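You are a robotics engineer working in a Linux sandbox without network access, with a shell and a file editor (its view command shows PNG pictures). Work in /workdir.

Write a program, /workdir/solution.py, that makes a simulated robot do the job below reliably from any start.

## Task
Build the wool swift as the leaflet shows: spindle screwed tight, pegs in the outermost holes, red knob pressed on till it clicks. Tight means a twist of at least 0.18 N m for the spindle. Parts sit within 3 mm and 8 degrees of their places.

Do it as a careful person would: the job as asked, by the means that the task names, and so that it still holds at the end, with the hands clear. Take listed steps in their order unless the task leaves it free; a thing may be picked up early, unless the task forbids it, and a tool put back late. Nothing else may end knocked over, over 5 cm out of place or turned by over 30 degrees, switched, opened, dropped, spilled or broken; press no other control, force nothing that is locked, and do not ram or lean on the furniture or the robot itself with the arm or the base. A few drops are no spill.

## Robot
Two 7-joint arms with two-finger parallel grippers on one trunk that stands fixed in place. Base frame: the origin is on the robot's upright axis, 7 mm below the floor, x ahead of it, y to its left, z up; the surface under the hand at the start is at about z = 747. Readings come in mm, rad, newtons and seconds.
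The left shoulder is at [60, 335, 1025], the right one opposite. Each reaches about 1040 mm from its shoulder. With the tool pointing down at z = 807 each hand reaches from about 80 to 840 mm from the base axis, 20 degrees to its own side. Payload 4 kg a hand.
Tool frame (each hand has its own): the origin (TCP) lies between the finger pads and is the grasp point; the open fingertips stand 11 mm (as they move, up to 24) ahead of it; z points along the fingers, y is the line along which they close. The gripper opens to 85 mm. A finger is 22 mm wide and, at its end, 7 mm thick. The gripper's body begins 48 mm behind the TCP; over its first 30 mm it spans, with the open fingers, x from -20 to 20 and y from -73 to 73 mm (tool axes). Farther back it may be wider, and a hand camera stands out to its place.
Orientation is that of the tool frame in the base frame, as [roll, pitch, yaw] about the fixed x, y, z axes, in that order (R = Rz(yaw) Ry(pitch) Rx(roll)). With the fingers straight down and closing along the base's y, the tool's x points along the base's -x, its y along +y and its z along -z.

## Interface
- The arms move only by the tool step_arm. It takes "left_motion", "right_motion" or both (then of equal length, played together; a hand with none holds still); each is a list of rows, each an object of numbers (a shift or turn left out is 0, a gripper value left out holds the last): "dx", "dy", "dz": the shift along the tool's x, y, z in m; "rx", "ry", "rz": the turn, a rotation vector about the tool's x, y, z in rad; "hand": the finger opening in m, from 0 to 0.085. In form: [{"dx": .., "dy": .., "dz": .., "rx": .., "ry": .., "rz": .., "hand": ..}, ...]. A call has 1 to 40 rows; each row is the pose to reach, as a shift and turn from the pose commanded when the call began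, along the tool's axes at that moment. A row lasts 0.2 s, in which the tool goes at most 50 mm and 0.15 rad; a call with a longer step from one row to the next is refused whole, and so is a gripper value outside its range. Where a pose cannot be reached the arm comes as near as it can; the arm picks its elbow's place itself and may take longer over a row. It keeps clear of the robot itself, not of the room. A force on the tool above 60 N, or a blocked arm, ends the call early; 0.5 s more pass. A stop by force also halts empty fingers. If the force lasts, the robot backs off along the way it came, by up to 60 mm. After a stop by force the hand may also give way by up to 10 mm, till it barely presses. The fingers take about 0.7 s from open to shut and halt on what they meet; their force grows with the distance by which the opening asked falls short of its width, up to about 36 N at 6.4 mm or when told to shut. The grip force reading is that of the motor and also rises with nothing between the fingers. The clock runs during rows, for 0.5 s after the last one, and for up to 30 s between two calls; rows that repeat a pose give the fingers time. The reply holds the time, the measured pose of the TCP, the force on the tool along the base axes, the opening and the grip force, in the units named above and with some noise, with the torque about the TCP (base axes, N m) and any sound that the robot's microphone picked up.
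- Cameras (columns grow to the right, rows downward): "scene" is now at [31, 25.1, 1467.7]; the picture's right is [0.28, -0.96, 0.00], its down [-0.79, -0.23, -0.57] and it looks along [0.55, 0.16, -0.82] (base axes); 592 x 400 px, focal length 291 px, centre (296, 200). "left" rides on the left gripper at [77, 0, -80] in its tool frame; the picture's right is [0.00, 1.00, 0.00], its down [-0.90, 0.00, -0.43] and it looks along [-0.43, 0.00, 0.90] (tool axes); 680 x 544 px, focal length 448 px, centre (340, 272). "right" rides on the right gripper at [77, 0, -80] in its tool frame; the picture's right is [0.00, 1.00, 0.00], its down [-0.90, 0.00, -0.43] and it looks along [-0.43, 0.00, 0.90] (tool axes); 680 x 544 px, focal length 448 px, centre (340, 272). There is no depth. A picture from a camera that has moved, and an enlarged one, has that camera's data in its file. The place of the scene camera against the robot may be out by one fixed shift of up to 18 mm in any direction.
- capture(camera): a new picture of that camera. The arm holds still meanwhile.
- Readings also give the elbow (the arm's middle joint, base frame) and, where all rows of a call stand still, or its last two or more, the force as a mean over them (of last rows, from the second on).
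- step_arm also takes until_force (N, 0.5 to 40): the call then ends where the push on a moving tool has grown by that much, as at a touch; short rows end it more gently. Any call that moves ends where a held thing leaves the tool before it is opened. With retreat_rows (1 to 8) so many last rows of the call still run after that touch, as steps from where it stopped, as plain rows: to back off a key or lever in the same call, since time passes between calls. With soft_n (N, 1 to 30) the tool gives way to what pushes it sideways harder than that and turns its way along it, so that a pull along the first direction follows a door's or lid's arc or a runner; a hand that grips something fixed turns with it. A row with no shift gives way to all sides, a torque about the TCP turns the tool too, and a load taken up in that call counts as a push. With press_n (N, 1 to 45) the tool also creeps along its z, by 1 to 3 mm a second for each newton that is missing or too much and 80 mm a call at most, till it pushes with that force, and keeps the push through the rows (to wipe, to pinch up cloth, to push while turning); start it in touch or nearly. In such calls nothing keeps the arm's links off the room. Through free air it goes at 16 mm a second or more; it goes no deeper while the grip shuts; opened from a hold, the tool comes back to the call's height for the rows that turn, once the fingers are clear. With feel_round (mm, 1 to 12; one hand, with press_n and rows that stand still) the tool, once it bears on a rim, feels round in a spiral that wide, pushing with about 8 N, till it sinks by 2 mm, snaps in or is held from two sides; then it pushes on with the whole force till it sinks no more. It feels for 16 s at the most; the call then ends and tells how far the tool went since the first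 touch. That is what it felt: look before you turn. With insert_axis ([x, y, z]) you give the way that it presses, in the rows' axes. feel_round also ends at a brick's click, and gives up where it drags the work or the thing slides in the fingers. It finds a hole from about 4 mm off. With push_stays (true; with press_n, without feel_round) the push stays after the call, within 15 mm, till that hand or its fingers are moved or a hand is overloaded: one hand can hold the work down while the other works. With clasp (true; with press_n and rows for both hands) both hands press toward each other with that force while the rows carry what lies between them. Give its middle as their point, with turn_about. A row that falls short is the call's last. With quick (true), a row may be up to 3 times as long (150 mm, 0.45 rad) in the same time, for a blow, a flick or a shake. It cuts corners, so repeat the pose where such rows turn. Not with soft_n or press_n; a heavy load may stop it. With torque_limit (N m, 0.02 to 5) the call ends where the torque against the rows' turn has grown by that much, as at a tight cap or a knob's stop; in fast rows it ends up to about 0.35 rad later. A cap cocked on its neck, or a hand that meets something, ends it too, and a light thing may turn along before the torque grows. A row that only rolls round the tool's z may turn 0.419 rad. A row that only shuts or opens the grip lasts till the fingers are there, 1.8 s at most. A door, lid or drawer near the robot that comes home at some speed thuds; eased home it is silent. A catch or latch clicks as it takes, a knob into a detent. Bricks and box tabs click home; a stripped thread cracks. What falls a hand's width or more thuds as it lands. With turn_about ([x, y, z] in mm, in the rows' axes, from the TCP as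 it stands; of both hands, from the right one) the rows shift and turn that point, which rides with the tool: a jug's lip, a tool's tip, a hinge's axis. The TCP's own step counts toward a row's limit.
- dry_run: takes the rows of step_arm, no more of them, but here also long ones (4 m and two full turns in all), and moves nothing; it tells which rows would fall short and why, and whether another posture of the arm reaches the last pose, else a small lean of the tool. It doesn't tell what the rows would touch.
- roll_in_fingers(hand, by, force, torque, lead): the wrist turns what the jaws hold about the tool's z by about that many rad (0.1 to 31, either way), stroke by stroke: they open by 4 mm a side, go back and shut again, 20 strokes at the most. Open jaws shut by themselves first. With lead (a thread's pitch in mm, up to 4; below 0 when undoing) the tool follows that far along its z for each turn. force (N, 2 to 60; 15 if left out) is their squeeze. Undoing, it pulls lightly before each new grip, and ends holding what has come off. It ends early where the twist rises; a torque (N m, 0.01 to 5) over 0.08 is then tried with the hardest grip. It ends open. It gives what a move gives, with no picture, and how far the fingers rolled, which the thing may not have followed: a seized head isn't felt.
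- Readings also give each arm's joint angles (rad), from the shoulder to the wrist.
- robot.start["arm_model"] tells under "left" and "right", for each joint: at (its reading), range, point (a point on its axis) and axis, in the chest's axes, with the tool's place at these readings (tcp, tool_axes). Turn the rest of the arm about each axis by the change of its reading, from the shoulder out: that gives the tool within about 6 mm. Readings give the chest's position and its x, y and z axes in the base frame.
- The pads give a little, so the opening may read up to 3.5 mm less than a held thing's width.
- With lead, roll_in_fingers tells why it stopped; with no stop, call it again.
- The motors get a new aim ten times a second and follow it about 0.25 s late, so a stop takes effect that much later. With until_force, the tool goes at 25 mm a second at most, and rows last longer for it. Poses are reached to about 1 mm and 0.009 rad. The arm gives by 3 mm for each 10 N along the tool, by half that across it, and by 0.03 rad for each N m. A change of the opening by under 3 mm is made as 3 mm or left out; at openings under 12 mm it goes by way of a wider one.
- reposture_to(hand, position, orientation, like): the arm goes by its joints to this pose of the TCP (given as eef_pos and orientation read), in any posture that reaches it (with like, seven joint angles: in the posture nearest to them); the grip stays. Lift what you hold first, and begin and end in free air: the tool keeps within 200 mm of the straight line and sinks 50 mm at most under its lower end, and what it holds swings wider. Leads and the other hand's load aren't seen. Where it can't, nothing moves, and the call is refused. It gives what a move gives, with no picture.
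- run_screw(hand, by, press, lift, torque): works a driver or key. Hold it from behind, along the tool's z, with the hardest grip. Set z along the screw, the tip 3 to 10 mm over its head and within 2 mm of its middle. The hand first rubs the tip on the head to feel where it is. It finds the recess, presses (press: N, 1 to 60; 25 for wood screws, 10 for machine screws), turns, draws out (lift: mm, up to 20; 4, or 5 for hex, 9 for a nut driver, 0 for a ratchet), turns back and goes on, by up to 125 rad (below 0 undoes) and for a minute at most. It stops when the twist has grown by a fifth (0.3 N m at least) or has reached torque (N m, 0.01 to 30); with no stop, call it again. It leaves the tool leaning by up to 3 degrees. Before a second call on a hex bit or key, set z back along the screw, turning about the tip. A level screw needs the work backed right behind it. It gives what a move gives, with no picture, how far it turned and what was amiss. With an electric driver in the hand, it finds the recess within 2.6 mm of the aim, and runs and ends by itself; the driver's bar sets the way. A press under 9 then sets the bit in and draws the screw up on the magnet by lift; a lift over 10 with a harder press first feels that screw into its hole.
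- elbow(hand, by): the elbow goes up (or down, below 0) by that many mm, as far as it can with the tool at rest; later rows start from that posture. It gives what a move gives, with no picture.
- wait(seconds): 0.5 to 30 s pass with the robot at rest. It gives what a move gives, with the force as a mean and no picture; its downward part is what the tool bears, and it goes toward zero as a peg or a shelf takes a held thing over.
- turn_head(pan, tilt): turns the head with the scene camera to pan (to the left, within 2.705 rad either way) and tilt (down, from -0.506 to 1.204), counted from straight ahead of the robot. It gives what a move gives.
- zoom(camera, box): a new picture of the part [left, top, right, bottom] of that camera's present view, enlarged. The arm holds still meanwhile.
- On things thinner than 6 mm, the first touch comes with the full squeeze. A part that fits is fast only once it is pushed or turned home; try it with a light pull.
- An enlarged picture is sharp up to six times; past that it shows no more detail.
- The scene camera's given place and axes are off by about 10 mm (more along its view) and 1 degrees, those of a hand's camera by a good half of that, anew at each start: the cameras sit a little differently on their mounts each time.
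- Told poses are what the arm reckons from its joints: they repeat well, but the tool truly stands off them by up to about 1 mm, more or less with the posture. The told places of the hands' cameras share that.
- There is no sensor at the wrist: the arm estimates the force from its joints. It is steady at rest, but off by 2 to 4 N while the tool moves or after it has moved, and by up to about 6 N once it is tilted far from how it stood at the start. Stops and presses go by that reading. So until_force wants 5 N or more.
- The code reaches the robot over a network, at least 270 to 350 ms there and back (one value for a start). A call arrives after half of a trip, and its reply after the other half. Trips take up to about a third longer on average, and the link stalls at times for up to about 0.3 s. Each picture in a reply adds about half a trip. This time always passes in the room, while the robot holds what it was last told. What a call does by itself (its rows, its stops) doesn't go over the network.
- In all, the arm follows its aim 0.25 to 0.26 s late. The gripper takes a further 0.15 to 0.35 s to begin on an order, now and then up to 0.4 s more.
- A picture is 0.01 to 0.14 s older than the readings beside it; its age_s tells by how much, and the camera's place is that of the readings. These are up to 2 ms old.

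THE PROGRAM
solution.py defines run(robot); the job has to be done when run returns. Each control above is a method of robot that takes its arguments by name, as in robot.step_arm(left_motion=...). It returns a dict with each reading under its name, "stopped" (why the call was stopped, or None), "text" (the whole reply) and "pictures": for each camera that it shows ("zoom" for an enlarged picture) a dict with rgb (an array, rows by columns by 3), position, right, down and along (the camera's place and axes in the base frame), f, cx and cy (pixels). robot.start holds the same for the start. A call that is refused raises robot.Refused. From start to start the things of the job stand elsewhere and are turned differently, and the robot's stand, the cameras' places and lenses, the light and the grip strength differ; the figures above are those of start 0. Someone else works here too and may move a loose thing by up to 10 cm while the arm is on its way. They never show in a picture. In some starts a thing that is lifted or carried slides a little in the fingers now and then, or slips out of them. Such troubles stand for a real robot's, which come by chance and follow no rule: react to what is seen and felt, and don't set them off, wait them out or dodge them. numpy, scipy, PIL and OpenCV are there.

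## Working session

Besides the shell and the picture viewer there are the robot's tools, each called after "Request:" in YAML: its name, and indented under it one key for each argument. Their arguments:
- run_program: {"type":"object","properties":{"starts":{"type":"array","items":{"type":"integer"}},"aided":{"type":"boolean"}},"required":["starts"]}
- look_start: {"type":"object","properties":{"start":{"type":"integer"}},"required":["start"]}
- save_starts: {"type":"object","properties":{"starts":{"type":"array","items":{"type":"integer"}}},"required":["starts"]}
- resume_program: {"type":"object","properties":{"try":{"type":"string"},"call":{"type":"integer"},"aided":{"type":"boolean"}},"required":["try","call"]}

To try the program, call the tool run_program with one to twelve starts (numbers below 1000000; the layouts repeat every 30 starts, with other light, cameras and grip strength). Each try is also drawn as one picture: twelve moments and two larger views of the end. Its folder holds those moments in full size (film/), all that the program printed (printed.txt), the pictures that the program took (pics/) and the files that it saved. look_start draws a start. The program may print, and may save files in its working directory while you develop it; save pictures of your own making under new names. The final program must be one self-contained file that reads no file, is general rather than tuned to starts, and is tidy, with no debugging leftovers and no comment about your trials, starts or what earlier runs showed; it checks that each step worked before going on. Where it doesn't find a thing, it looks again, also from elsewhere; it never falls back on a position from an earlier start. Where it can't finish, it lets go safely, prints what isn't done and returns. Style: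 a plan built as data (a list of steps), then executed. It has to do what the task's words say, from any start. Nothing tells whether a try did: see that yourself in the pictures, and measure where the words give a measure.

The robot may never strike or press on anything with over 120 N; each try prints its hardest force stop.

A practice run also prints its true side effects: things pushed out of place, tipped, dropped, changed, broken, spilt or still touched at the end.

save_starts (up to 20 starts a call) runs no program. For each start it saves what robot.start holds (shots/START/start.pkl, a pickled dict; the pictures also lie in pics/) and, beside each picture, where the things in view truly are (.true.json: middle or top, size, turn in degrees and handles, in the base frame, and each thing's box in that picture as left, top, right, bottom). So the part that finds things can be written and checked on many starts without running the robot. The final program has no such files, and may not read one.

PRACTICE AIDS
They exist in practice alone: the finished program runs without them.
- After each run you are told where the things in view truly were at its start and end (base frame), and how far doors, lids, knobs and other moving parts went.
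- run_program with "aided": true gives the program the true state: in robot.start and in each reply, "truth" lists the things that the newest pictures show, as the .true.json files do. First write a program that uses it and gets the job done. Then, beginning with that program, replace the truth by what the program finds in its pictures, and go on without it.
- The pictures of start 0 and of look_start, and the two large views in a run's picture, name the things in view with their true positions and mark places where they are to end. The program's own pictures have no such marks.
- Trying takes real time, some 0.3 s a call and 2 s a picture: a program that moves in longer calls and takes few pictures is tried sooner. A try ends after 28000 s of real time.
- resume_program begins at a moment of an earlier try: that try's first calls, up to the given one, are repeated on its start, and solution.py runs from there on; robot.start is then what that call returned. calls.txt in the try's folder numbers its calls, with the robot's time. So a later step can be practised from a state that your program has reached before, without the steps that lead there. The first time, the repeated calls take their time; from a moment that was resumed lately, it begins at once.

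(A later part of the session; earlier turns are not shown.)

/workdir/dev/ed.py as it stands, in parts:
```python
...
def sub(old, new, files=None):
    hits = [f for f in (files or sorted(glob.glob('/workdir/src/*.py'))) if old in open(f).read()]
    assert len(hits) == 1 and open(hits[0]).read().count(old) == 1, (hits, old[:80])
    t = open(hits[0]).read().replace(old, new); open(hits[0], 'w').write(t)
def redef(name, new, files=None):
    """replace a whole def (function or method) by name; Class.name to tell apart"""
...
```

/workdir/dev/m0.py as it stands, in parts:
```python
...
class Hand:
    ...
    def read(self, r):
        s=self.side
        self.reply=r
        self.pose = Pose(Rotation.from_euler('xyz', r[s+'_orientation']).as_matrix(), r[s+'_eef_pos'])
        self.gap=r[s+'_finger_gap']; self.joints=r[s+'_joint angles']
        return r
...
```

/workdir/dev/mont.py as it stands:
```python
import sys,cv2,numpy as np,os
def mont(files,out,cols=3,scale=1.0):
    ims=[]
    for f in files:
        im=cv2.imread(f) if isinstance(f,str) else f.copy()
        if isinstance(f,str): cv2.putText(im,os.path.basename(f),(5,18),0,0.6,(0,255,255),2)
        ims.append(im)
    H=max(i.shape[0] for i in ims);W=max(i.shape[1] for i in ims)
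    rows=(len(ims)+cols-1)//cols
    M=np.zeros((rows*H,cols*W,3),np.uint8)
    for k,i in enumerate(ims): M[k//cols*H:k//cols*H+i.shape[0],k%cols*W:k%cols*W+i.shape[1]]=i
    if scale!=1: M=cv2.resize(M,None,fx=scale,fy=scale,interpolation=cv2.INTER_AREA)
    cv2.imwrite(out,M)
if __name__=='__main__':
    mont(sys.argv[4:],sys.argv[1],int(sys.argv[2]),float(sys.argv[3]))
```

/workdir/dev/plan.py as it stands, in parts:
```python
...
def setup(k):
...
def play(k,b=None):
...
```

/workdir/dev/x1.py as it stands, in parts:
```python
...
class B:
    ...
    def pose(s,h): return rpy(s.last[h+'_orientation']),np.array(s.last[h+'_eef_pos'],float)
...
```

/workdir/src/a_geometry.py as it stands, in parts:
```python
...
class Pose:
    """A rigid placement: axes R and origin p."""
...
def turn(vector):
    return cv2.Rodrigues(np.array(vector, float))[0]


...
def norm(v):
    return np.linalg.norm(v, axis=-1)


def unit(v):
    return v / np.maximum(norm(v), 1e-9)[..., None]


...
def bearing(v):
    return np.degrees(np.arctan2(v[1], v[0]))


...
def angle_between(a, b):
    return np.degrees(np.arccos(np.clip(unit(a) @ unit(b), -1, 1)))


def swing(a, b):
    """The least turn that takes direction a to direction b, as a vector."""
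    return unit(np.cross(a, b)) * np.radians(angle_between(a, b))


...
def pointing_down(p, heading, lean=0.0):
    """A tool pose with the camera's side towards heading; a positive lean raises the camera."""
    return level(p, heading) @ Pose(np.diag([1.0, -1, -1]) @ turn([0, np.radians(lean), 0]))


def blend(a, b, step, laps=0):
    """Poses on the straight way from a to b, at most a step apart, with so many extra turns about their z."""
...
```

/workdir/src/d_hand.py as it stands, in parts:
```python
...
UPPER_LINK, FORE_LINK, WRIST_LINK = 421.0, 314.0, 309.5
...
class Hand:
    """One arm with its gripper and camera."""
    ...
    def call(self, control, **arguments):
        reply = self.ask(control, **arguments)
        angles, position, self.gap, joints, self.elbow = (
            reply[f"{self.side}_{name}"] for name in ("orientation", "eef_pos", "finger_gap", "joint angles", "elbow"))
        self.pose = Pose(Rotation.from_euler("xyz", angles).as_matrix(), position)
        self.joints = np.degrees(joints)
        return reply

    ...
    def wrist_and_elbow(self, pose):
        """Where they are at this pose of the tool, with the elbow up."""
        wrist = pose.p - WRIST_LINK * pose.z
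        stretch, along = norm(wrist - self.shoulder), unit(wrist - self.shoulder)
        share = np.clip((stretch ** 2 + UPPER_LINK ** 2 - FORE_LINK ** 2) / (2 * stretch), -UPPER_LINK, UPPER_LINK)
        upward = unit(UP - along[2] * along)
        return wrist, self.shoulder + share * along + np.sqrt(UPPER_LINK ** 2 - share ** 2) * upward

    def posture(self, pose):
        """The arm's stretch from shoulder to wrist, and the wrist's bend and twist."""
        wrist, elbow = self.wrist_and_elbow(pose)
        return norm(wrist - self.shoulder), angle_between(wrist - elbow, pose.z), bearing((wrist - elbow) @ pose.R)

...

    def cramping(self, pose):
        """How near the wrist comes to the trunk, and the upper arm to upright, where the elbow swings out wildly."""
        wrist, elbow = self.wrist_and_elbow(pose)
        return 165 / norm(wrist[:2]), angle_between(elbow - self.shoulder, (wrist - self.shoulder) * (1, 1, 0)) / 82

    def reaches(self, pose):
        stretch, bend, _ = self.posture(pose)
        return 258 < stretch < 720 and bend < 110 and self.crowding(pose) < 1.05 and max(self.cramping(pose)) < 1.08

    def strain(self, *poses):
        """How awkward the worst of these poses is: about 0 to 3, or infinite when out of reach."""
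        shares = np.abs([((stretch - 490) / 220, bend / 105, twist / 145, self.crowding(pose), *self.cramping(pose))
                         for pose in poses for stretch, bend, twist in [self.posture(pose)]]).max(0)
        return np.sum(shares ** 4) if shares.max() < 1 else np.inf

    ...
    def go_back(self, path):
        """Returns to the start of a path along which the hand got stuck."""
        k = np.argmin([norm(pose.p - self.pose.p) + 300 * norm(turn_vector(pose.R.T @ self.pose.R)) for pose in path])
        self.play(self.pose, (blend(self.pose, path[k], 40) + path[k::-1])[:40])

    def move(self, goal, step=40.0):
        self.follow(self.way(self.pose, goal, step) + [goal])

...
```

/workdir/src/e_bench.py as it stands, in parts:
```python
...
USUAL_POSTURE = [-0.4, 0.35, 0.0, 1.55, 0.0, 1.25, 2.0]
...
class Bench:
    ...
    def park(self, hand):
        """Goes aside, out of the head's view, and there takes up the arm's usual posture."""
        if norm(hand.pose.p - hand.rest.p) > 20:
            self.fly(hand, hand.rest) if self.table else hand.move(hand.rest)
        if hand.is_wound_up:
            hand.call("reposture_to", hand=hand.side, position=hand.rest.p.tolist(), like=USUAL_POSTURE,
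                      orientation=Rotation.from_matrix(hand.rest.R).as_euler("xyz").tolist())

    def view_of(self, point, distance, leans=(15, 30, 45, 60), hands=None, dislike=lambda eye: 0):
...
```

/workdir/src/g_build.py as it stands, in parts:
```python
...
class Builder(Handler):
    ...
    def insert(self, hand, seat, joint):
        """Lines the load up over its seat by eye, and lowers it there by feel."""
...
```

```bash
cd /workdir && awk '$1>=314 && $1<=381' runs/039_start24/joints.txt; sed -n '/^324 /,$p' runs/039_start24/trace.txt | grep -v " see " | cut -c1-220 | head -50; cat runs/039_start24/printed.txt | tail -20
```

```text
315 step_arm r -27 19 -3 88 1 72 113 | 460 -509 1017 | 182 -397 1422
316 step_arm l 24 41 -18 103 -43 32 105 | 377 -114 849 | 313 222 1343
317 elbow l 32 39 -6 103 -54 37 114 | 377 -114 849 | 288 191 1350
318 step_arm l 32 40 -7 103 -54 37 115 | 376 -112 846 | 292 193 1348
320 step_arm l 32 40 -7 103 -54 37 115 | 376 -112 846 | 292 193 1348
321 step_arm l 33 40 -6 103 -53 37 113 | 376 -114 847 | 288 189 1349
322 step_arm l 30 49 -11 104 -60 29 125 | 377 -114 775 | 337 179 1303
323 step_arm l 29 49 -12 105 -61 28 126 | 376 -113 776 | 339 183 1303
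324 step_arm l 29 49 -12 105 -61 28 126 | 376 -113 776 | 339 183 1303
325 wait r -27 19 -3 88 1 72 113 | 460 -510 1017 | 182 -397 1422
326 wait r -27 19 -3 88 1 72 113 | 460 -510 1017 | 182 -397 1422
327 step_arm l 29 49 -12 105 -61 28 126 | 376 -113 776 | 339 183 1303
328 step_arm l 33 39 -5 103 -54 37 114 | 376 -114 851 | 286 191 1351
329 step_arm l 2 24 27 84 -26 75 90 | 546 386 1029 | 231 329 1409
330 elbow l 2 23 27 84 -26 75 90 | 546 385 1030 | 231 329 1409
331 step_arm l 2 23 27 84 -26 75 90 | 546 385 1030 | 231 329 1409
333 step_arm l -5 20 28 89 -10 73 124 | 460 510 1017 | 205 348 1419
334 elbow l -5 20 28 89 -10 73 124 | 460 510 1017 | 205 348 1419
335 step_arm r -10 28 -8 77 -11 72 81 | 576 -297 1021 | 250 -370 1398
337 step_arm r -28 19 -5 88 2 73 113 | 460 -510 1017 | 182 -400 1422
338 step_arm l -13 23 32 96 -46 63 93 | 547 506 1009 | 220 374 1412
339 elbow l -26 21 14 96 -39 58 87 | 547 506 1010 | 196 402 1416
341 step_arm l -18 19 9 89 -3 72 118 | 460 510 1017 | 190 378 1422
342 step_arm r 21 32 -21 73 -3 72 67 | 470 30 1021 | 265 -256 1385
343 elbow r 32 30 -2 73 -14 73 75 | 470 30 1021 | 240 -225 1390
345 step_arm r 10 19 -3 105 -15 61 114 | 405 -172 950 | 193 -312 1424
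347 step_arm r -18 16 6 122 -41 54 127 | 401 -305 924 | 172 -372 1428
349 step_arm r 62 31 63 94 -21 59 -27 | 539 -208 990 | 170 -138 1383
350 elbow r 47 23 36 94 -3 56 -43 | 539 -208 990 | 182 -209 1409
352 step_arm r 1 33 20 138 -91 54 -15 | 426 -206 847 | 292 -332 1376
353 elbow r -12 32 3 138 -91 44 -15 | 426 -206 847 | 279 -383 1380
355 step_arm r -12 32 3 138 -91 44 -15 | 426 -206 847 | 279 -383 1380
356 step_arm r -12 33 3 138 -91 45 -15 | 427 -206 847 | 281 -385 1379
357 step_arm r -12 47 4 138 -106 48 6 | 426 -205 774 | 362 -397 1310
358 step_arm r -12 47 4 138 -106 48 6 | 426 -205 775 | 362 -397 1310
359 step_arm r -13 41 2 138 -100 46 -1 | 426 -205 805 | 330 -397 1341
360 step_arm r 28 12 1 142 -149 12 -91 | 405 -113 904 | 140 -293 1436
361 step_arm r 104 28 59 129 -177 -9 -174 | 387 -31 905 | 20 -135 1395
362 step_arm r 104 28 59 129 -177 -9 -174 | 387 -31 905 | 19 -135 1395
363 step_arm r -48 23 -35 87 -166 -74 -79 | 459 -511 1018 | 163 -454 1414
364 elbow r -38 21 -20 88 -172 -73 -73 | 459 -510 1018 | 172 -424 1419
366 wait r -38 21 -20 88 -172 -73 -73 | 459 -510 1018 | 172 -425 1419
367 wait r -38 21 -20 88 -172 -73 -73 | 459 -510 1018 | 172 -425 1419
369 wait r -38 21 -20 88 -172 -73 -73 | 459 -510 1018 | 172 -425 1419
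370 wait r -38 21 -20 88 -172 -73 -73 | 459 -510 1018 | 172 -425 1419
372 wait r -38 21 -20 88 -172 -73 -73 | 459 -510 1018 | 172 -425 1419
373 wait r -38 21 -20 88 -172 -73 -73 | 459 -510 1018 | 172 -425 1419
375 step_arm r -44 30 -30 100 -162 -55 -83 | 459 -510 901 | 204 -479 1391
376 step_arm r -39 40 -23 107 -155 -38 -89 | 460 -509 792 | 265 -507 1347
377 step_arm r -39 40 -23 107 -155 -38 -89 | 460 -509 792 | 265 -507 1347
378 step_arm r -43 33 -28 103 -160 -49 -85 | 460 -509 866 | 222 -488 1380
379 step_arm r -47 23 -32 87 -168 -74 -77 | 459 -511 1017 | 164 -450 1415
380 elbow r -38 21 -18 88 -174 -73 -72 | 459 -511 1017 | 173 -424 1419
381 reposture_to r -24 19 0 88 0 72 114 | 460 -510 1017 | 185 -393 1422
324 719     step l [375.9, -113.2, 775.6] F [0.7, 0.5, -0.5] g 0.0  
324 719 TROUBLE the left fingers did not close on the part
325 720     wait r [459.5, -509.5, 1017.1] F [-0.2, 0.0, 1.0] g 85.1 {'seconds': 0.5} 
326 721     wait r [459.5, -509.5, 1017.1] F [-0.3, 0.0, 1.0] g 85.1 {'seconds': 0.5} 
330 731     elbo l [546.2, 385.4, 1029.6] F [0.4, 1.0, -0.1] g 14.1 {'hand': 'left', 'by': 200} ['left hand out of reach, approached as far as the arm can: row 1']
332 733  examine lower arm [574.1 349.4 766.3] True [574.2 349.5 746.3] h173.8 t0.0 ERR [ 0.2 -0.5  0.3] yaw -6 tilt 0
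334 737     elbo l [459.8, 509.8, 1016.9] F [-0.6, -0.5, -0.5] g 85.1 {'hand': 'left', 'by': 200} ['left hand out of reach, approached as far as the arm can: row 1']
336 740  examine block [ 592.  -238.   766.3] True [ 592.  -238.3  746.3] h-101.2 t0.0 ERR [-1.  -0.3 -2.7] yaw -101 tilt 0
339 749     elbo l [546.9, 505.9, 1009.7] F [-1.2, 0.2, -0.9] g 85.1 {'hand': 'left', 'by': 200} ['left hand out of reach, approached as far as the arm can: row 1']
340 749  examine upper arm [645.6 454.  766.3] True [645.5 453.2 746.3] h0.8 t0.0 ERR [ 0.5 -0.8  0.3] yaw 1 tilt 180
343 759     elbo r [469.6, 29.7, 1020.8] F [0.6, -0.5, 0.0] g 85.1 {'hand': 'right', 'by': 200} ['right hand out of reach, approached as far as the arm can: row 1']
344 759  examine base [454.5  89.1 766.3] True [454.5  88.8 746.3] h149.7 t0.0 ERR [-0.5 -0.2  0.3] yaw 150 tilt 0
348 766  examine spindle [ 374.6 -119.1  766.3] True [ 448.2 -160.4  766. ] h-25.9 t88.8 ERR [-1.2 -0.4  2. ] yaw 154 tilt 90
350 774     elbo r [539.0, -207.6, 990.3] F [1.4, 1.2, 0.3] g 85.1 {'hand': 'right', 'by': 200} ['right hand out of reach, approached as far as the arm can: row 1']
351 774  pick spindle
353 780     elbo r [425.9, -206.3, 846.9] F [-1.1, 1.3, -0.1] g 85.1 {'hand': 'right', 'by': 200} ['right hand out of reach, approached as far as the arm can: row 1']
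357 788     step r [426.4, -205.4, 774.4] F [0.3, 2.0, -0.1] g 60.3 {'until_force': 8} 
357 788    short -0.1
358 790     step r [426.3, -205.4, 774.6] F [0.4, 2.0, -0.2] g 38.1  
359 792  picked right [ 425.6 -205.4  804.6] h-116.3 t44.2 twist -1/-1
359 792  insert spindle
361 809     step r [387.4, -31.0, 905.3] F [-1.4, -1.0, -0.5] g 38.1  ['right hand out of reach, approached as far as the arm can: row 30 (row 30: joint 5, 7 at its end (1 is at the shoulder); short by 6.0 mm and 0.07 ra
362 810     step r [387.4, -30.8, 905.4] F [-1.3, -1.0, -0.5] g 38.1  ['right hand out of reach, approached as far as the arm can: row 1 (row 1: joint 5, 7 at its end (1 is at the shoulder); short by 3.0 mm and 0.017 rad
364 820     elbo r [459.4, -510.3, 1018.1] F [1.5, -0.3, -1.9] g 38.1 {'hand': 'right', 'by': 200} ['right hand out of reach, approached as far as the arm can: row 1']
365 820 TROUBLE reposture_to was refused: it found no way there; nothing moved
366 822     wait r [459.3, -510.5, 1018.0] F [1.5, -0.3, -1.7] g 38.1 {'seconds': 0.5} 
367 823     wait r [459.3, -510.5, 1018.1] F [1.5, -0.1, -1.9] g 38.1 {'seconds': 0.5} 
369 825     wait r [459.3, -510.5, 1018.0] F [1.4, -0.3, -1.9] g 38.1 {'seconds': 0.5} 
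370 826     wait r [459.3, -510.5, 1018.0] F [1.6, -0.2, -1.8] g 38.1 {'seconds': 0.5} 
372 828     wait r [459.3, -510.5, 1018.1] F [1.5, -0.1, -2.0] g 38.1 {'seconds': 0.5} 
373 830     wait r [459.3, -510.5, 1018.0] F [1.6, -0.1, -1.7] g 38.1 {'seconds': 0.5} 
375 839     step r [459.1, -509.7, 901.0] F [1.1, 1.3, -0.6] g 38.1 {'until_force': 8} 
376 847     step r [459.6, -509.0, 791.7] F [1.8, 1.9, -1.4] g 38.1 {'until_force': 8} 
376 847    short 0.4
380 855     elbo r [459.1, -511.4, 1016.8] F [2.1, 1.2, 0.5] g 52.5 {'hand': 'right', 'by': 200} ['right hand out of reach, approached as far as the arm can: row 1']
381 870     repo r [460.3, -509.7, 1017.0] F [1.4, 0.9, -0.5] g 52.5 {'hand': 'right', 'position': [460.0, -510.0, 1017.0], 'like': [-0.4, 0.35, 0.0, 1.55, 0.0, 1.25, 2.0], 'orientation': [3.141592653589793, 0.0, 1.57079
381 870 END cpu 117
lay the base where there is room: injected slip
cross the foot over the base: injected slip
screw the spindle in tight: injected slip
screw the spindle in tight: the left fingers did not close on the part
screw the spindle in tight: reposture_to was refused: it found no way there; nothing moved
screw the spindle in tight: reposture_to was refused: it found no way there; nothing moved
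screw the spindle in tight: reposture_to was refused: it found no way there; nothing moved
Not done: screw the spindle in tight; put the washer on; put the lower arm on; cross the upper arm over it; stand clear
```

```bash
cd /workdir && sed -n '318,326p' runs/039_start24/calls.txt | cut -c1-600; ls runs/039_start24/film | head -20; cat dev/pics.py
```

```text
318 708.0 s step_arm
319 708.3 s capture
320 710.0 s step_arm
321 711.3 s step_arm
322 715.7 s step_arm
323 717.0 s step_arm
324 718.8 s step_arm
325 720.1 s wait
326 721.4 s wait
00_0s.png
01_19s.png
02_68s.png
03_106s.png
04_162s.png
05_205s.png
06_295s.png
07_362s.png
08_507s.png
09_630s.png
10_825s.png
11_870s.png
"""pics.py SCALE COLS RUN:CALL[:n] ... : the last (n) pictures taken up to that call"""
exec(open('/workdir/dev/lib.py').read())
fs=[]
for a in sys.argv[3:]:
    run,c,*n=a.split(':'); fs+=[f'/workdir/runs/{run}/pics/{p}.png' for p in picof(run,int(c))[-int(n[0]) if n else -1:]]
print([os.path.basename(f) for f in fs]); mont(fs,'/workdir/tmp/m.png',int(sys.argv[2]),float(sys.argv[1]))
```

```bash
cd /workdir && for d in runs/03[3-9]*; do [ -f $d/joints.txt ] && awk -v d=$d '{j5=$8<0?-$8:$8; if(j5>m5){m5=j5;n5=$1}; if(m6==""||$9<m6){m6=$9;n6=$1}; j7=$10<0?-$10:$10; if(j7>m7)m7=j7; if($2=="reposture_to")r++} END{print d, "j5",m5,"@"n5,"j6",m6,"@"n6,"j7",m7,"rep",r+0}' $d/joints.txt; done; cat dev/fk.py; cat dev/plan.py
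```

```text
runs/033_start10 j5 57 @50 j6 16 @97 j7 143 rep 1
runs/033_start13 j5 51 @46 j6 6 @30 j7 141 rep 0
runs/033_start21 j5 77 @72 j6 11 @71 j7 141 rep 0
runs/033_start3 j5 55 @148 j6 23 @15 j7 146 rep 2
runs/033_start4 j5 61 @43 j6 14 @103 j7 146 rep 0
runs/033_start9 j5 72 @43 j6 9 @35 j7 144 rep 0
runs/034_start13 j5 60 @42 j6 29 @105 j7 169 rep 0
runs/034_start3 j5 64 @148 j6 1 @29 j7 163 rep 0
runs/034_start9 j5 168 @202 j6 -117 @197 j7 175 rep 1
runs/035_start10 j5 52 @358 j6 15 @93 j7 143 rep 1
runs/035_start11 j5 81 @30 j6 -21 @30 j7 151 rep 1
runs/035_start14 j5 63 @122 j6 9 @113 j7 163 rep 0
runs/035_start15 j5 65 @37 j6 19 @224 j7 161 rep 1
runs/035_start17 j5 72 @236 j6 13 @30 j7 166 rep 0
runs/035_start18 j5 91 @146 j6 12 @142 j7 161 rep 1
runs/035_start20 j5 72 @55 j6 11 @30 j7 142 rep 0
runs/035_start4 j5 90 @147 j6 13 @145 j7 167 rep 0
runs/036_start52 j5 68 @176 j6 18 @164 j7 166 rep 2
runs/036_start54 j5 113 @210 j6 5 @24 j7 163 rep 0
runs/036_start55 j5 63 @33 j6 22 @145 j7 169 rep 1
runs/036_start57 j5 122 @181 j6 -5 @145 j7 169 rep 1
runs/036_start58 j5 71 @48 j6 12 @47 j7 136 rep 0
runs/037_start16 j5 67 @185 j6 -20 @199 j7 169 rep 0
runs/037_start19 j5 132 @325 j6 4 @324 j7 162 rep 0
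runs/037_start21 j5 76 @79 j6 8 @78 j7 169 rep 0
runs/037_start27 j5 74 @28 j6 7 @28 j7 166 rep 0
runs/037_start28 j5 68 @134 j6 -5 @1334 j7 170 rep 0
runs/037_start7 j5 91 @516 j6 -22 @650 j7 166 rep 0
runs/038_start1 j5 71 @150 j6 3 @245 j7 143 rep 0
runs/038_start19 j5 173 @812 j6 -72 @812 j7 160 rep 2
runs/038_start2 j5 70 @37 j6 22 @31 j7 170 rep 0
runs/038_start27 j5 72 @28 j6 8 @28 j7 160 rep 0
runs/038_start28 j5 69 @183 j6 12 @65 j7 169 rep 0
runs/038_start7 j5 63 @682 j6 23 @248 j7 167 rep 0
runs/039_start1 j5 75 @362 j6 19 @259 j7 159 rep 0
runs/039_start10 j5 57 @53 j6 16 @32 j7 143 rep 0
runs/039_start11 j5 116 @252 j6 1 @199 j7 170 rep 0
runs/039_start20 j5 61 @70 j6 15 @69 j7 171 rep 0
runs/039_start24 j5 177 @361 j6 -74 @363 j7 174 rep 1
runs/039_start25 j5 74 @272 j6 16 @262 j7 169 rep 0
_AM=pickle.load(open('/workdir/shots/28/start.pkl','rb'))['arm_model']
def fk(side,q):
    m=_AM[side]; pts=np.array(m['point']+[m['tcp']]); ax=np.array(m['axis']); d=np.radians(q)-m['at']
    for i in range(7):
        R=turn(ax[i]*d[i]); pts[i+1:]=(pts[i+1:]-pts[i])@R.T+pts[i]; ax[i+1:]=ax[i+1:]@R.T
    return pts+(0,0,1024.7)
def jointlog(run):
    for l in open(f'/workdir/runs/{run}/joints.txt'):
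        w=l.split(); yield int(w[0]),w[1],{'l':'left','r':'right'}[w[2]],np.array(w[3:10],float)
"""offline planner check: no vision, perfect robot"""
exec(open('/workdir/dev/lib.py').read())
import time
class Fake:
    class Refused(Exception): pass
    def __init__(s,k):
        s.start=pickle.load(open(f'/workdir/shots/{k}/start.pkl','rb')); s.t=0
        s.pose={h:Pose(Rotation.from_euler('xyz',s.start[h+'_orientation']).as_matrix(),s.start[h+'_eef_pos']) for h in('left','right')}
        s.mount={h:s.pose[h].inv@View(s.start['pictures'][h]).eye for h in s.pose}; s.gap=dict(left=85,right=85); s.b=None; s.width=30
    def reply(s):
        r={'text':'rose to the torque','stopped':None,'fingers rolled':28}
        for h,p in s.pose.items():
            H=s.b and getattr(s.b,h)
            r.update({h+'_orientation':Rotation.from_matrix(p.R).as_euler('xyz'),h+'_eef_pos':p.p,h+'_finger_gap':s.gap[h],
              h+'_joint angles':np.radians([0,30,0,90,0,60,-H.sign*H.posture(p)[2] if H else 145]),h+'_elbow':H.wrist_and_elbow(p)[1] if H else 0})
        return r
    def step_arm(s,**kw):
        for h in s.pose:
            m=kw.get(h+'_motion')
            if m and 'hand' in m[-1]: s.gap[h]=m[-1]['hand']*1000 or s.width
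            elif m: s.t+=len(m)*.2+1; v=list(m[-1].values()); s.pose[h]=s.pose[h]@Pose(turn(v[3:]),np.array(v[:3])*1000)
        return dict(s.reply(),heard='snap' if kw.get('press_n',0)>30 else '')
    def capture(s,camera):
        e=s.pose[camera]@s.mount[camera]
        return dict(pictures={camera:dict(s.start['pictures'][camera],position=e.p,right=e.x,down=e.y,along=e.z)})
    def __getattr__(s,n): return lambda **k: s.reply()
Bench.check=lambda *a,**k: True
def tool_in_picture(*a): return Match()
_c=Handler.close_on
def _close(s,hand,tool,width): hand.robot.width=width; _c(s,hand,tool,width)
Handler.close_on=_close
NOTE=[]
_l=Handler.lay_down
def _lay(s,hand,goals):
    if hand.load.name!='base': NOTE.append('relay '+hand.load.name)
    _l(s,hand,goals)
Handler.lay_down=_lay
_r=Bench.routes
def _routes(s,hand,goal):
    first=True
    for r in _r(s,hand,goal):
        if len(r)==3 and first: NOTE.append('via:%s'%(hand.load and hand.load.name)); first=False
        yield r
Bench.routes=_routes
_i=Builder.insert
def _ins(s,hand,seat,j):
    if hand.load.name=='spindle': NOTE.append('lean%s%.0f'%(hand.side[0],180-(seat.pose@hand.load.place.inv).tilt))
    _i(s,hand,seat,j)
Builder.insert=_ins
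def setup(k):
    r=Fake(k); b=Builder(r); r.b=b
    T=[t for kk in (k,k+30) for c in('scene','left','right') if os.path.exists(f'/workdir/shots/{kk}') for t in json.load(open(f'/workdir/shots/{kk}/pics/000_{c}.true.json'))['things']]
    T0=json.load(open(f'/workdir/shots/{k}/pics/000_scene.true.json'))['things']
    g=lambda n,f=lambda t:True:[t for t in T if t['name']==n and f(t)][0]
    z=g('swift base')['foot_top_z'][0]
    v=View(r.start['pictures']['scene']); v.table_tint=np.median(top_view(v,(400,-300),(700,400),z,10)[0].reshape(-1,3),0) if k==9 else v.greenest_tint(); b.table=Table([v],z)
    for n,t in dict(base=g('swift base'),foot=g('cross foot'),**{'lower arm':g('swift arm',lambda t:t['tilt']<90),'upper arm':g('swift arm',lambda t:t['tilt']>90)}).items():
        b.parts[n].place=level((*t['centre'][:2],z),t['yaw'])
    t=g('drilled block'); bl=level((*t['centre'][:2],z),t['yaw']); pg=np.mean([t['centre'] for t in T0 if t['name']=='skein peg'],0)
    b.parts['block'].place=bl if (bl.inv@pg)[0]<0 else bl.spun(180)
    for n,p in PLACES_ON_BLOCK.items(): b.parts[n].place,b.parts[n].carrier=Pose(p=p),b.parts['block']
    t=g('spindle'); b.parts['spindle'].place=level((*t['centre'][:2],z),t['yaw'])@SPINDLE.resting(90)
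    L=[t for t in T if t['name']=='leaflet']
    lp=level((*L[0]['centre'][:2],z),L[0]['yaw']+90) if L else level((b.table.bounds[0][0]+570,-30,z),0)
    c=[lp@(x,y,h) for x in range(-100,260,15) for y in range(-225,226,15) for h in range(10,300,20) if h<30+2.2*(x+100) and (abs(y)==225 or h>min(275,2.2*(x+100)-10))]
    c+=[np.array(t['centre'])+(x,y,h) for t in T0 if t['name']=='wool ball' for x in(-35,0,35) for y in(-45,0,45) for h in (0,40,80)]
    b.table.clutter=np.array(c)
    for h in b.hands: b.park(h)
    return b
def topview(b,k):
    im=np.zeros((330,470,3),np.uint8)+30
    f=lambda p:(int(235-p[1]/3.2),int(325-p[0]/3.2))
    g=np.array([(x,y,0) for x in range(100,1100,3) for y in range(-760,760,3)])
    for p in g[b.table.bears(g)]: cv2.circle(im,f(p),1,(80,95,80),-1)
    for p in b.table.clutter: cv2.circle(im,f(p),1,(255,int(p[2]-740)%256,255),-1)
    for n,P_ in b.parts.items():
        for p in P_.skin: cv2.circle(im,f(p),1,(0,0,255) if n in('spindle','knob') else (255,255,255) if P_.shape.is_round else (0,200,255) if 'arm' in n else (255,100,0) if n=='base' else (0,100,200),-1)
    for h in b.hands: cv2.polylines(im,[np.array([f(p) for p in [h.pose.p,*h.wrist_and_elbow(h.pose),h.shoulder]])],False,(0,255,0),2)
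    return label(im,str(k))
def play(k,b=None):
    NOTE.clear(); t0=time.process_time()
    try: b=b or setup(k)
    except IndexError: return '%d no truth'%k
    for title,step,*a in PLAN[1:]:
        try: step(b,*a)
        except Trouble as e: NOTE.append('FAIL %s: %s'%(title[:16],e)); break
    cv2.imwrite('/workdir/tmp/top%d.png'%k,topview(b,k))
    return '%d site %s h%.0f cpu %.0f t %.0f %s'%(k,b.base.pose.p[:2].round(),b.base.pose.heading,time.process_time()-t0,b.left.robot.t,' '.join(NOTE))
if __name__=='__main__':
    from multiprocessing import Pool
    ks=[int(a) for a in sys.argv[1:]] or range(30)
    with Pool(2) as p:
        for l in p.imap(play,ks): print(l,flush=True)
```

```bash
cd /workdir && cat dev/lib.py | head -40; cat dev/ed.py; cat > tmp/a.py <<'E'
import glob,numpy as np
for d in sorted(glob.glob('/workdir/runs/03[5-9]*')):
    out=[]
    for l in open(d+'/joints.txt'):
        w=l.split(); q=np.radians(np.array(w[3:10],float))
        u,v=np.sin(q[5])*np.cos(q[4]),np.sin(q[5])*np.sin(q[4])
        dd=np.hypot(max(u,0),v)
        if dd<0.2 and w[1]!='wait': out.append('%s%s(%s,%s,%s)'%(w[0],w[2],w[7],w[8],w[9]))
    print(d[-12:],' '.join(out[:9]),len(out))
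E
python tmp/a.py
```

```text
import sys,pickle,glob,os,json,functools
sys.path.insert(0,'/workdir/dev')
SRC=''.join(open(f).read() for f in sorted(glob.glob('/workdir/src/*.py')))
SRC=SRC.replace("    return Match(pose, (0.15","    globals()['LAST'] = dict(swell=swell[0], n=len(points), off=offsets, cl=clarity, pts=points)\n    return Match(pose, (0.15")
exec(compile(SRC,'all','exec'))
from mont import mont
np.set_printoptions(precision=2,suppress=True,linewidth=200)
def records(pattern):
    for d in sorted(glob.glob('/workdir/runs/'+pattern)):
        if not os.path.exists(d+'/checks.pkl'): continue
        pics=sorted((f for f in glob.glob(d+'/pics/*.png') if '/000_' not in f),key=lambda f:int(os.path.basename(f).split('_')[0]))
        with open(d+'/checks.pkl','rb') as f:
            while True:
                try: r=pickle.load(f)
                except EOFError: break
                r['run']=os.path.basename(d); r['file']=pics[r['pic']] if r['pic']<len(pics) else None
                if r['file']: yield r
@functools.lru_cache(40)
def _pic(f):
    j=json.load(open(f[:-4]+'.json')); j['rgb']=cv2.imread(f)[...,::-1]; return j
P=lambda p: p and Pose(*p)
CC=lambda cs: [Cover(P(p),b,d) for p,b,d in cs]
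def mkview(r):
    j=_pic(r['file']); v=View(j); v.rgb=j['rgb']; v.eye=P(r['eye']); v.table_tint=r['tint']; v.covers=CC(r['vcov']); return v
def err(r,pose):
    sh=KIT[r['name']]
    return min((pose@sh.middle-t['centre'] for t in r['truth']),key=norm,default=np.full(3,np.nan))
def draw(v,shape,pose,covers=(),im=None,k=2):
    if im is None: im=cv2.resize(v.rgb[...,::-1],None,fx=k,fy=k,interpolation=cv2.INTER_CUBIC)
    p,n,r=outline(shape,pose,v,covers)
    if len(p):
        o,c=find_edges(v,p,n,r,shape.tint,2)
        for q,ok in zip(v.project(p),(abs(o)<1.6)&(c>.25)):
            cv2.circle(im,tuple(np.round(((q+.5)*k-.5)*8).astype(int)),8,(0,255,0) if ok else (255,0,255),-1,cv2.LINE_AA,3)
    return im
def crop(im,v,p,w=400,h=None,k=2):
    c=(v.project(np.array(p))+.5)*k
    return cv2.getRectSubPix(im,(w,h or w),tuple(map(float,np.round(c)+.5)))
def label(im,t): cv2.putText(im,t,(3,14),0,.5,(0,255,255),1,cv2.LINE_AA); return im
def tile(ims,cols,out='/workdir/tmp/m.png'):
import glob
def sub(old, new, files=None):
    hits = [f for f in (files or sorted(glob.glob('/workdir/src/*.py'))) if old in open(f).read()]
    assert len(hits) == 1 and open(hits[0]).read().count(old) == 1, (hits, old[:80])
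    t = open(hits[0]).read().replace(old, new); open(hits[0], 'w').write(t)
def redef(name, new, files=None):
    """replace a whole def (function or method) by name; Class.name to tell apart"""
    import ast
    hits = []
    for f in files or sorted(glob.glob('/workdir/src/*.py')):
        tree = ast.parse(open(f).read())
        for top in tree.body:
            for n in [top] + (top.body if isinstance(top, ast.ClassDef) else []):
                if isinstance(n, (ast.FunctionDef, ast.ClassDef)) and name in (n.name, getattr(top, 'name', '') + '.' + n.name):
                    hits.append((f, min([n.lineno] + [d.lineno for d in n.decorator_list]), n.end_lineno))
    assert len(hits) == 1, (name, hits)
    f, a, b = hits[0]; L = open(f).read().split('\n')
    if new: L[a - 1:b] = new.strip('\n').split('\n')
    else:
        del L[a - 1:b]
        while a >= 2 and L[a - 2] == '': del L[a - 2]; a -= 1
    open(f, 'w').write('\n'.join(L))
/035_start10  0
/035_start11 29l(-11,-1,-29) 115l(17,4,2) 116l(-45,5,60) 118l(-45,5,60) 119l(-44,6,61) 120l(-40,-2,65) 121l(-40,-2,65) 122l(-41,1,63) 8
/035_start14 113l(-62,9,110) 114l(-61,10,110) 115l(-61,10,109) 3
/035_start15  0
/035_start17  0
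/035_start18  0
/035_start20 30r(-47,11,10) 1
s/035_start4  0
/036_start52  0
/036_start54 24r(-20,5,34) 25r(-20,5,34) 2
/036_start55  0
/036_start57 145r(-24,-5,159) 146r(-24,-5,159) 147r(-24,-5,159) 149r(-24,-5,159) 150r(-27,-5,162) 151r(-27,-5,162) 6
/036_start58  0
/037_start16 194r(-1,-2,-169) 195r(-1,-2,-169) 197r(-1,-2,-169) 198r(-1,-2,-169) 199r(-15,-20,-152) 200r(-15,-20,-152) 211r(-15,-19,-151) 212r(-20,-5,-149) 8
/037_start19 264l(13,11,1) 265l(13,11,1) 321r(-87,5,-84) 323r(-87,5,-84) 324r(-88,4,-83) 343r(-106,9,-65) 6
/037_start21 78l(-35,8,88) 1
/037_start27 28r(74,7,-91) 1
/037_start28 1334l(-6,-5,-4) 1
s/037_start7 243l(-43,-1,6) 244l(-83,-10,49) 375l(-27,-1,-11) 376l(-80,-10,47) 514l(-31,-1,-6) 515l(-63,-6,28) 516l(-91,-11,58) 517l(-85,-10,52) 649l(-35,-1,-3) 14
s/038_start1 48r(-60,11,74) 100r(20,4,-28) 149l(46,4,-72) 150l(71,9,-95) 160r(-17,4,6) 245r(22,3,-10) 246r(-65,7,74) 254r(0,4,-10) 8
/038_start19 59r(7,9,-32) 60r(31,11,-54) 95l(-14,-6,25) 325r(-99,7,-67) 326r(-99,7,-67) 328r(-99,7,-67) 329r(-101,8,-65) 347r(-110,12,-56) 759r(17,6,39) 12
s/038_start2  0
/038_start27 28r(72,8,-89) 1
/038_start28  0
s/038_start7  0
s/039_start1  0
/039_start10  0
/039_start11 192l(8,9,14) 193l(-20,10,37) 194l(-20,10,37) 196l(-20,10,37) 197l(-19,9,38) 198l(-17,2,41) 199l(-18,1,40) 200l(-18,1,40) 201l(-18,4,39) 12
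/039_start20  0
/039_start24 360r(-149,12,-91) 361r(-177,-9,-174) 362r(-177,-9,-174) 3
/039_start25  0
```

```bash
cd /workdir && cat src/a_geometry.py src/b_parts.py src/c_vision.py src/d_hand.py > solution.py && cat >> solution.py <<'E'
U=[-0.4, 0.35, 0.0, 1.55, 0.0, 1.25, 2.0]
def run(robot):
    h=Hand(robot,'right',[])
    def rep(p,like,tag):
        try:
            r=h.call("reposture_to", hand='right', position=p.p.tolist(), like=list(map(float,like)), orientation=Rotation.from_matrix(p.R).as_euler("xyz").tolist())
            print(tag,'OK',h.joints.round(),h.gap,r['time']); return True
        except Trouble as e: print(tag,e)
    print(h.joints.round(),h.gap)
    if rep(h.rest,U,'same'): return
    w,e=h.wrist_and_elbow(h.rest); f=unit(w-e)
    st=Pose(turn(swing(h.rest.z,f))@h.rest.R,w+WRIST_LINK*f)
    print(st.p)
    if not rep(st,U,'straight'):
        h.move(st,15); print(h.joints.round())
        rep(st,U,'at straight')
    h.move(h.rest,15); print(h.joints.round(),h.gap)
E
python -c "import solution"
```

```text
(no output)
```

Request:
resume_program:
  try: "039_start24"
  call: 364
  aided: true

```text
start 24: the program ran to its end; ended at 838 s after 9 calls; force stops 0; side effects: swift spindle is still touched; picture: runs/040_start24/film.png
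truly, at the start (base frame, mm): swift base middle [562.0, 56.0, 755.0], turned 80.0 degrees; cross foot middle [574.0, 259.0, 755.0], turned -15.0 degrees; thick washer middle [592.0, -269.0, 771.0], turned 169.0 degrees; swift arm middle [574.0, 350.0, 754.0], turned -6.0 degrees; swift arm middle [645.0, 454.0, 754.0], turned 1.0 degrees; skein peg middle [526.0, -189.0, 808.0], turned 169.0 degrees; skein peg middle [575.0, -199.0, 808.0], turned 169.0 degrees; skein peg middle [624.0, -209.0, 808.0], turned 169.0 degrees; skein peg middle [673.0, -219.0, 808.0], turned 169.0 degrees; spindle middle [372.0, -139.0, 765.0], turned 160.0 degrees; red knob middle [658.0, -282.0, 777.0], turned -101.0 degrees; drilled block middle [593.0, -238.0, 759.0], turned -101.0 degrees
truly, at the end (base frame, mm): swift base middle [455.0, 89.0, 755.0], turned 150.0 degrees; cross foot middle [456.0, 89.0, 755.0], turned -120.0 degrees; thick washer middle [592.0, -269.0, 771.0], turned 169.0 degrees; swift arm middle [574.0, 350.0, 754.0], turned -6.0 degrees; swift arm middle [645.0, 454.0, 754.0], turned 1.0 degrees; skein peg middle [526.0, -189.0, 808.0], turned 169.0 degrees; skein peg middle [575.0, -199.0, 808.0], turned 169.0 degrees; skein peg middle [624.0, -209.0, 808.0], turned 169.0 degrees; skein peg middle [673.0, -219.0, 808.0], turned 169.0 degrees; spindle middle [460.0, -508.0, 1005.0], turned -39.0 degrees; red knob middle [658.0, -282.0, 777.0], turned -101.0 degrees; drilled block middle [593.0, -238.0, 759.0], turned -101.0 degrees; wool ball middle [806.0, -488.0, 776.0], turned -134.0 degrees
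[ -38.   21.  -20.   88. -172.  -73.  -73.] 38.1
same reposture_to was refused: it found no way there; nothing moved
[ 729.87838166 -628.07179198 1231.55285126]
straight reposture_to was refused: it found no way there; nothing moved
[ -26.   19.   -3.   88. -144.   -0. -102.]
at straight reposture_to was refused: it found no way there; nothing moved
[ -49.   24.  -37.   87. -166.  -74.  -79.] 38.1
```

```bash
cd /workdir && grep -h -E " repo |refused" runs/*/trace.txt | awk '{print}' | sed -e "s/{.*//" | cut -c1-100 | awk '{k=($3=="repo")?"ok g=" int($NF):"refused"; c[k]++} END{for(k in c)print k,c[k]}'; grep -l refused runs/*/trace.txt; grep -E " repo " runs/*/trace.txt | grep -v "g 85" | cut -c1-130
```

```text
ok g=52 2
ok g=44 1
refused 1
ok g=84 2
ok g=85 12
runs/039_start24/trace.txt
runs/027_start21/trace.txt:471 1180     repo r [460.0, -509.7, 1016.5] F [0.9, -0.4, 0.6] g 84.8 {'hand': 'right', 'position': [46
runs/027_start6/trace.txt:187 424     repo r [459.6, -509.4, 1016.8] F [-0.5, 0.1, 0.2] g 52.4 {'hand': 'right', 'position': [460.
runs/034_start9/trace.txt:203 622     repo r [460.0, -510.1, 1016.9] F [-0.9, -1.3, -0.6] g 44.0 {'hand': 'right', 'position': [46
runs/038_start19/trace.txt:813 1996     repo l [460.0, 509.6, 1017.2] F [-1.1, 1.7, -1.9] g 84.7 {'hand': 'left', 'position': [460
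runs/039_start24/trace.txt:381 870     repo r [460.3, -509.7, 1017.0] F [1.4, 0.9, -0.5] g 52.5 {'hand': 'right', 'position': [460
```

```bash
cd /workdir && cat > tmp/e.py <<'E'
import sys; sys.path.insert(0,'/workdir/dev')
from ed import *
redef('cramping','''
    def cramping(self, pose):
        """How near the wrist comes to the trunk, the upper arm to upright and the forearm to the end of its roll."""
        wrist, elbow = self.wrist_and_elbow(pose)
        upper, fore = elbow - self.shoulder, unit(wrist - elbow)
        hinge = unit(np.cross(upper, fore))
        roll = abs(bearing((pose.z @ np.cross(hinge, fore) + 0.05, pose.z @ hinge)))
        return 165 / norm(wrist[:2]), angle_between(upper, (wrist - self.shoulder) * (1, 1, 0)) / 82, roll / 125
''')
sub('''        self.play(self.pose, (blend(self.pose, path[k], 40) + path[k::-1])[:40])''',
'''        back = path[max(k - 1, 0)::-1]
        self.play(self.pose, (blend(self.pose, back[0], 40) + back)[:40])''')
sub('''        if hand.is_wound_up:
            hand.call("reposture_to", hand=hand.side, position=hand.rest.p.tolist(), like=USUAL_POSTURE,
                      orientation=Rotation.from_matrix(hand.rest.R).as_euler("xyz").tolist())''',
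'''        if hand.is_wound_up:
            with suppress(Trouble):
                hand.call("reposture_to", hand=hand.side, position=hand.rest.p.tolist(), like=USUAL_POSTURE,
                          orientation=Rotation.from_matrix(hand.rest.R).as_euler("xyz").tolist())''')
E
python tmp/e.py; cat > tmp/a.py <<'E'
exec(open('/workdir/dev/plan.py').read().split("if __name__")[0])
b=setup(24)
for h,p,hd,t in ((b.right,(425.6,-205.4,804.6),-116.3,44.2),(b.right,(425.6,-205.4,804.6),-116.3,-44.2),(b.left,(374.7,-133.3,805.5),-109.7,36.1),(b.left,(374.7,-133.3,805.5),-109.7,-36.1)):
    q=pointing_down(p,hd,t); print(h.cramping(q)[2]*125,h.posture(q))
print(b.right.cramping(b.right.rest))
import timeit; print(timeit.timeit(lambda:h.cramping(q),number=1000),timeit.timeit(lambda:h.strain(q),number=1000))
E
export OMP_NUM_THREADS=1 OPENBLAS_NUM_THREADS=1; python tmp/a.py
```

```text
18.762252353460752 (np.float64(563.083562294169), np.float64(83.41614693665747), np.float64(-160.9263884624615))
99.18412380750438 (np.float64(277.4454444418122), np.float64(44.255022532062725), np.float64(0.3384821384964501))
58.31450059336517 (np.float64(480.0221434597597), np.float64(39.16663709123233), np.float64(-123.19624262456522))
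21.975561291465052 (np.float64(688.9395639299307), np.float64(96.91301602581748), np.float64(-38.28944398724431))
(np.float64(0.24024314586044587), np.float64(0.8646551883354415), np.float64(6.179284624106873e-17))
0.0837536250037374 0.18197918100486277
```

```bash
cd /workdir && for r in 039_start20 039_start11; do grep -v -E "elbo|wait| short [-0-9]" runs/$r/trace.txt | grep -B3 -A3 "is not where" | sed -e 's/  */ /g' -e 's/\[ /[/g' | cut -c1-150; done
```

```text
189 411 see peg 4 ok 0.88 [464. -331.4 746.6] h-115.9 t0.9 d [0. -0. 0.] [-0.1 -0.1 0. ] ERR [0.4 0.2 -0.4]
189 411 pick foot
193 419 see foot FAIL 0.60 [466.7 96.6 743.8] h-40.9 t0.8 d [2.1 -0.9 0. ] [-0. 0. 0.6] ERR [2.8 -1.3 -7.2]
193 419 TROUBLE the foot is not where it was
197 425 see foot FAIL 0.83 [465.2 98.8 743.8] h-40.1 t0.8 d [0.6 1.3 0. ] [-0. 0. 1.3] ERR [1.3 0.9 -7.2]
201 432 examine foot [464.7 97.6 760.6] True [465.2 98.7 750.1] h-40.2 t4.0 ERR [0.8 1.2 -1. ] yaw -40 tilt 5
203 437 see block ok 1.00 [381.9 -329.2 740.6] h-115.9 t0.0 d [0.3 -0. -0. ] [0. 0. 0.] ERR [1.9 0.8 -3.4]
71 146 site [470. 15. 740.8] h165.0 t0.0 [] table 740.8 [7, 6] [-4.9 -5.4 -0.7]
71 146 pick base
74 160 see base FAIL 0.00 [561.3 7.5 740.8] h157.7 t0.0 d [-7.8 -3.3 0. ] [0. 0. 0.] 
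74 160 TROUBLE the base is not where it was
79 170 see spindle ok 0.98 [466.6 -434. 759.4] h-162.7 t89.8 d [0.3 -0. -1. ] [0. 0. -0.1] ERR [-0.6 1.4 -1.5]
79 170 examine spindle [453. -391.6 760.8] True [466.6 -434. 759.4] h-162.7 t89.8 ERR [-0.6 1.4 -1.5] yaw -163 tilt 90
81 173 see block ok 1.00 [648.9 -290.6 740.8] h-85.2 t0.0 d [-0.2 1. 0. ] [0. 0. 0.] ERR [0.9 0.4 -4.2]
--
253 571 step l [464.7, 30.0, 796.5] F [-1.7, -4.5, 8.4] g 36.8 {'until_force': 6} 
253 571 inserted [464.7 30. 796.5] h106.7 t54.5 [5. -3.9]
258 579 see foot FAIL 0.57 [464.2 18.6 740.7] h-100.1 t0.0 d [-6.3 3.2 -0.1] [0. 0. 4.2] ERR [-4.8 -1.4 -1.3]
258 579 TROUBLE the foot is not where it was
264 593 see block ok 1.00 [649. -291.1 740.8] h-85.2 t0.0 d [0.3 -0.5 -0. ] [0. 0. -0.] ERR [1. -0.1 -4.2]
264 593 examine block [648.7 -290.6 760.8] True [649. -291.1 740.8] h-85.2 t0.0 ERR [1. -0.1 -4.2] yaw -85 tilt 0
267 600 see lower arm ok 1.00 [627.9 289.1 740.8] h178.0 t0.0 d [0.1 -0. 0. ] [0. 0. -0.1] ERR [-1.1 -0.9 -1.2]
--
440 1162 see peg 4 ok 0.84 [720.8 -250.4 746.8] h-85.2 t1.2 d [0. 0. 0.] [0. -0. 0.] ERR [-0.3 0. -1.2]
440 1162 pick upper arm
443 1170 see upper arm FAIL 0.26 [693.4 394.9 757.1] h0.8 t0.7 d [0.1 1.1 0.1] [-0. 0. 0.] ERR [-0.6 -1.2 -0.9]
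443 1170 TROUBLE the upper arm is not where it was
448 1181 see block ok 1.00 [649.2 -291.3 740.8] h-85.2 t0.0 d [0.4 -0.8 -0. ] [0. 0. 0.] ERR [1.2 -0.3 -4.2]
448 1181 examine block [648.8 -290.5 760.8] True [649.2 -291.3 740.8] h-85.2 t0.0 ERR [1.2 -0.3 -4.2] yaw -85 tilt 0
451 1186 see base ok 1.00 [470.9 17.2 740.8] h169.8 t0.0 d [2. -1.2 0. ] [0. 0. 0.] ERR [1.9 -0.8 -1.2]
--
460 1207 see peg 4 ok 0.84 [720.8 -251.4 746.8] h-85.2 t1.3 d [0. -0. 0.] [-0.1 -0. -0. ] ERR [-0.3 -0.9 -1.2]
460 1207 pick upper arm
463 1216 see upper arm FAIL 0.26 [693.5 395. 757.1] h0.8 t0.7 d [0.1 0.5 -0.1] [0. 0. 0.] ERR [-0.5 -1.1 -0.9]
463 1216 TROUBLE the upper arm is not where it was
467 1223 see base ok 0.99 [468.8 17.1 740.8] h169.8 t0.0 d [-2.1 -0.1 -0. ] [0. 0. 0.] ERR [-0.2 -0.9 -1.2]
467 1223 examine base [470.9 17.2 760.8] True [468.8 17.1 740.8] h169.8 t0.0 ERR [-0.2 -0.9 -1.2] yaw 170 tilt 0
471 1232 see block ok 1.00 [648.8 -290.7 740.8] h-85.2 t0.0 d [0. 0.8 -0. ] [0. 0. 0.] ERR [0.8 0.3 -4.2]
```

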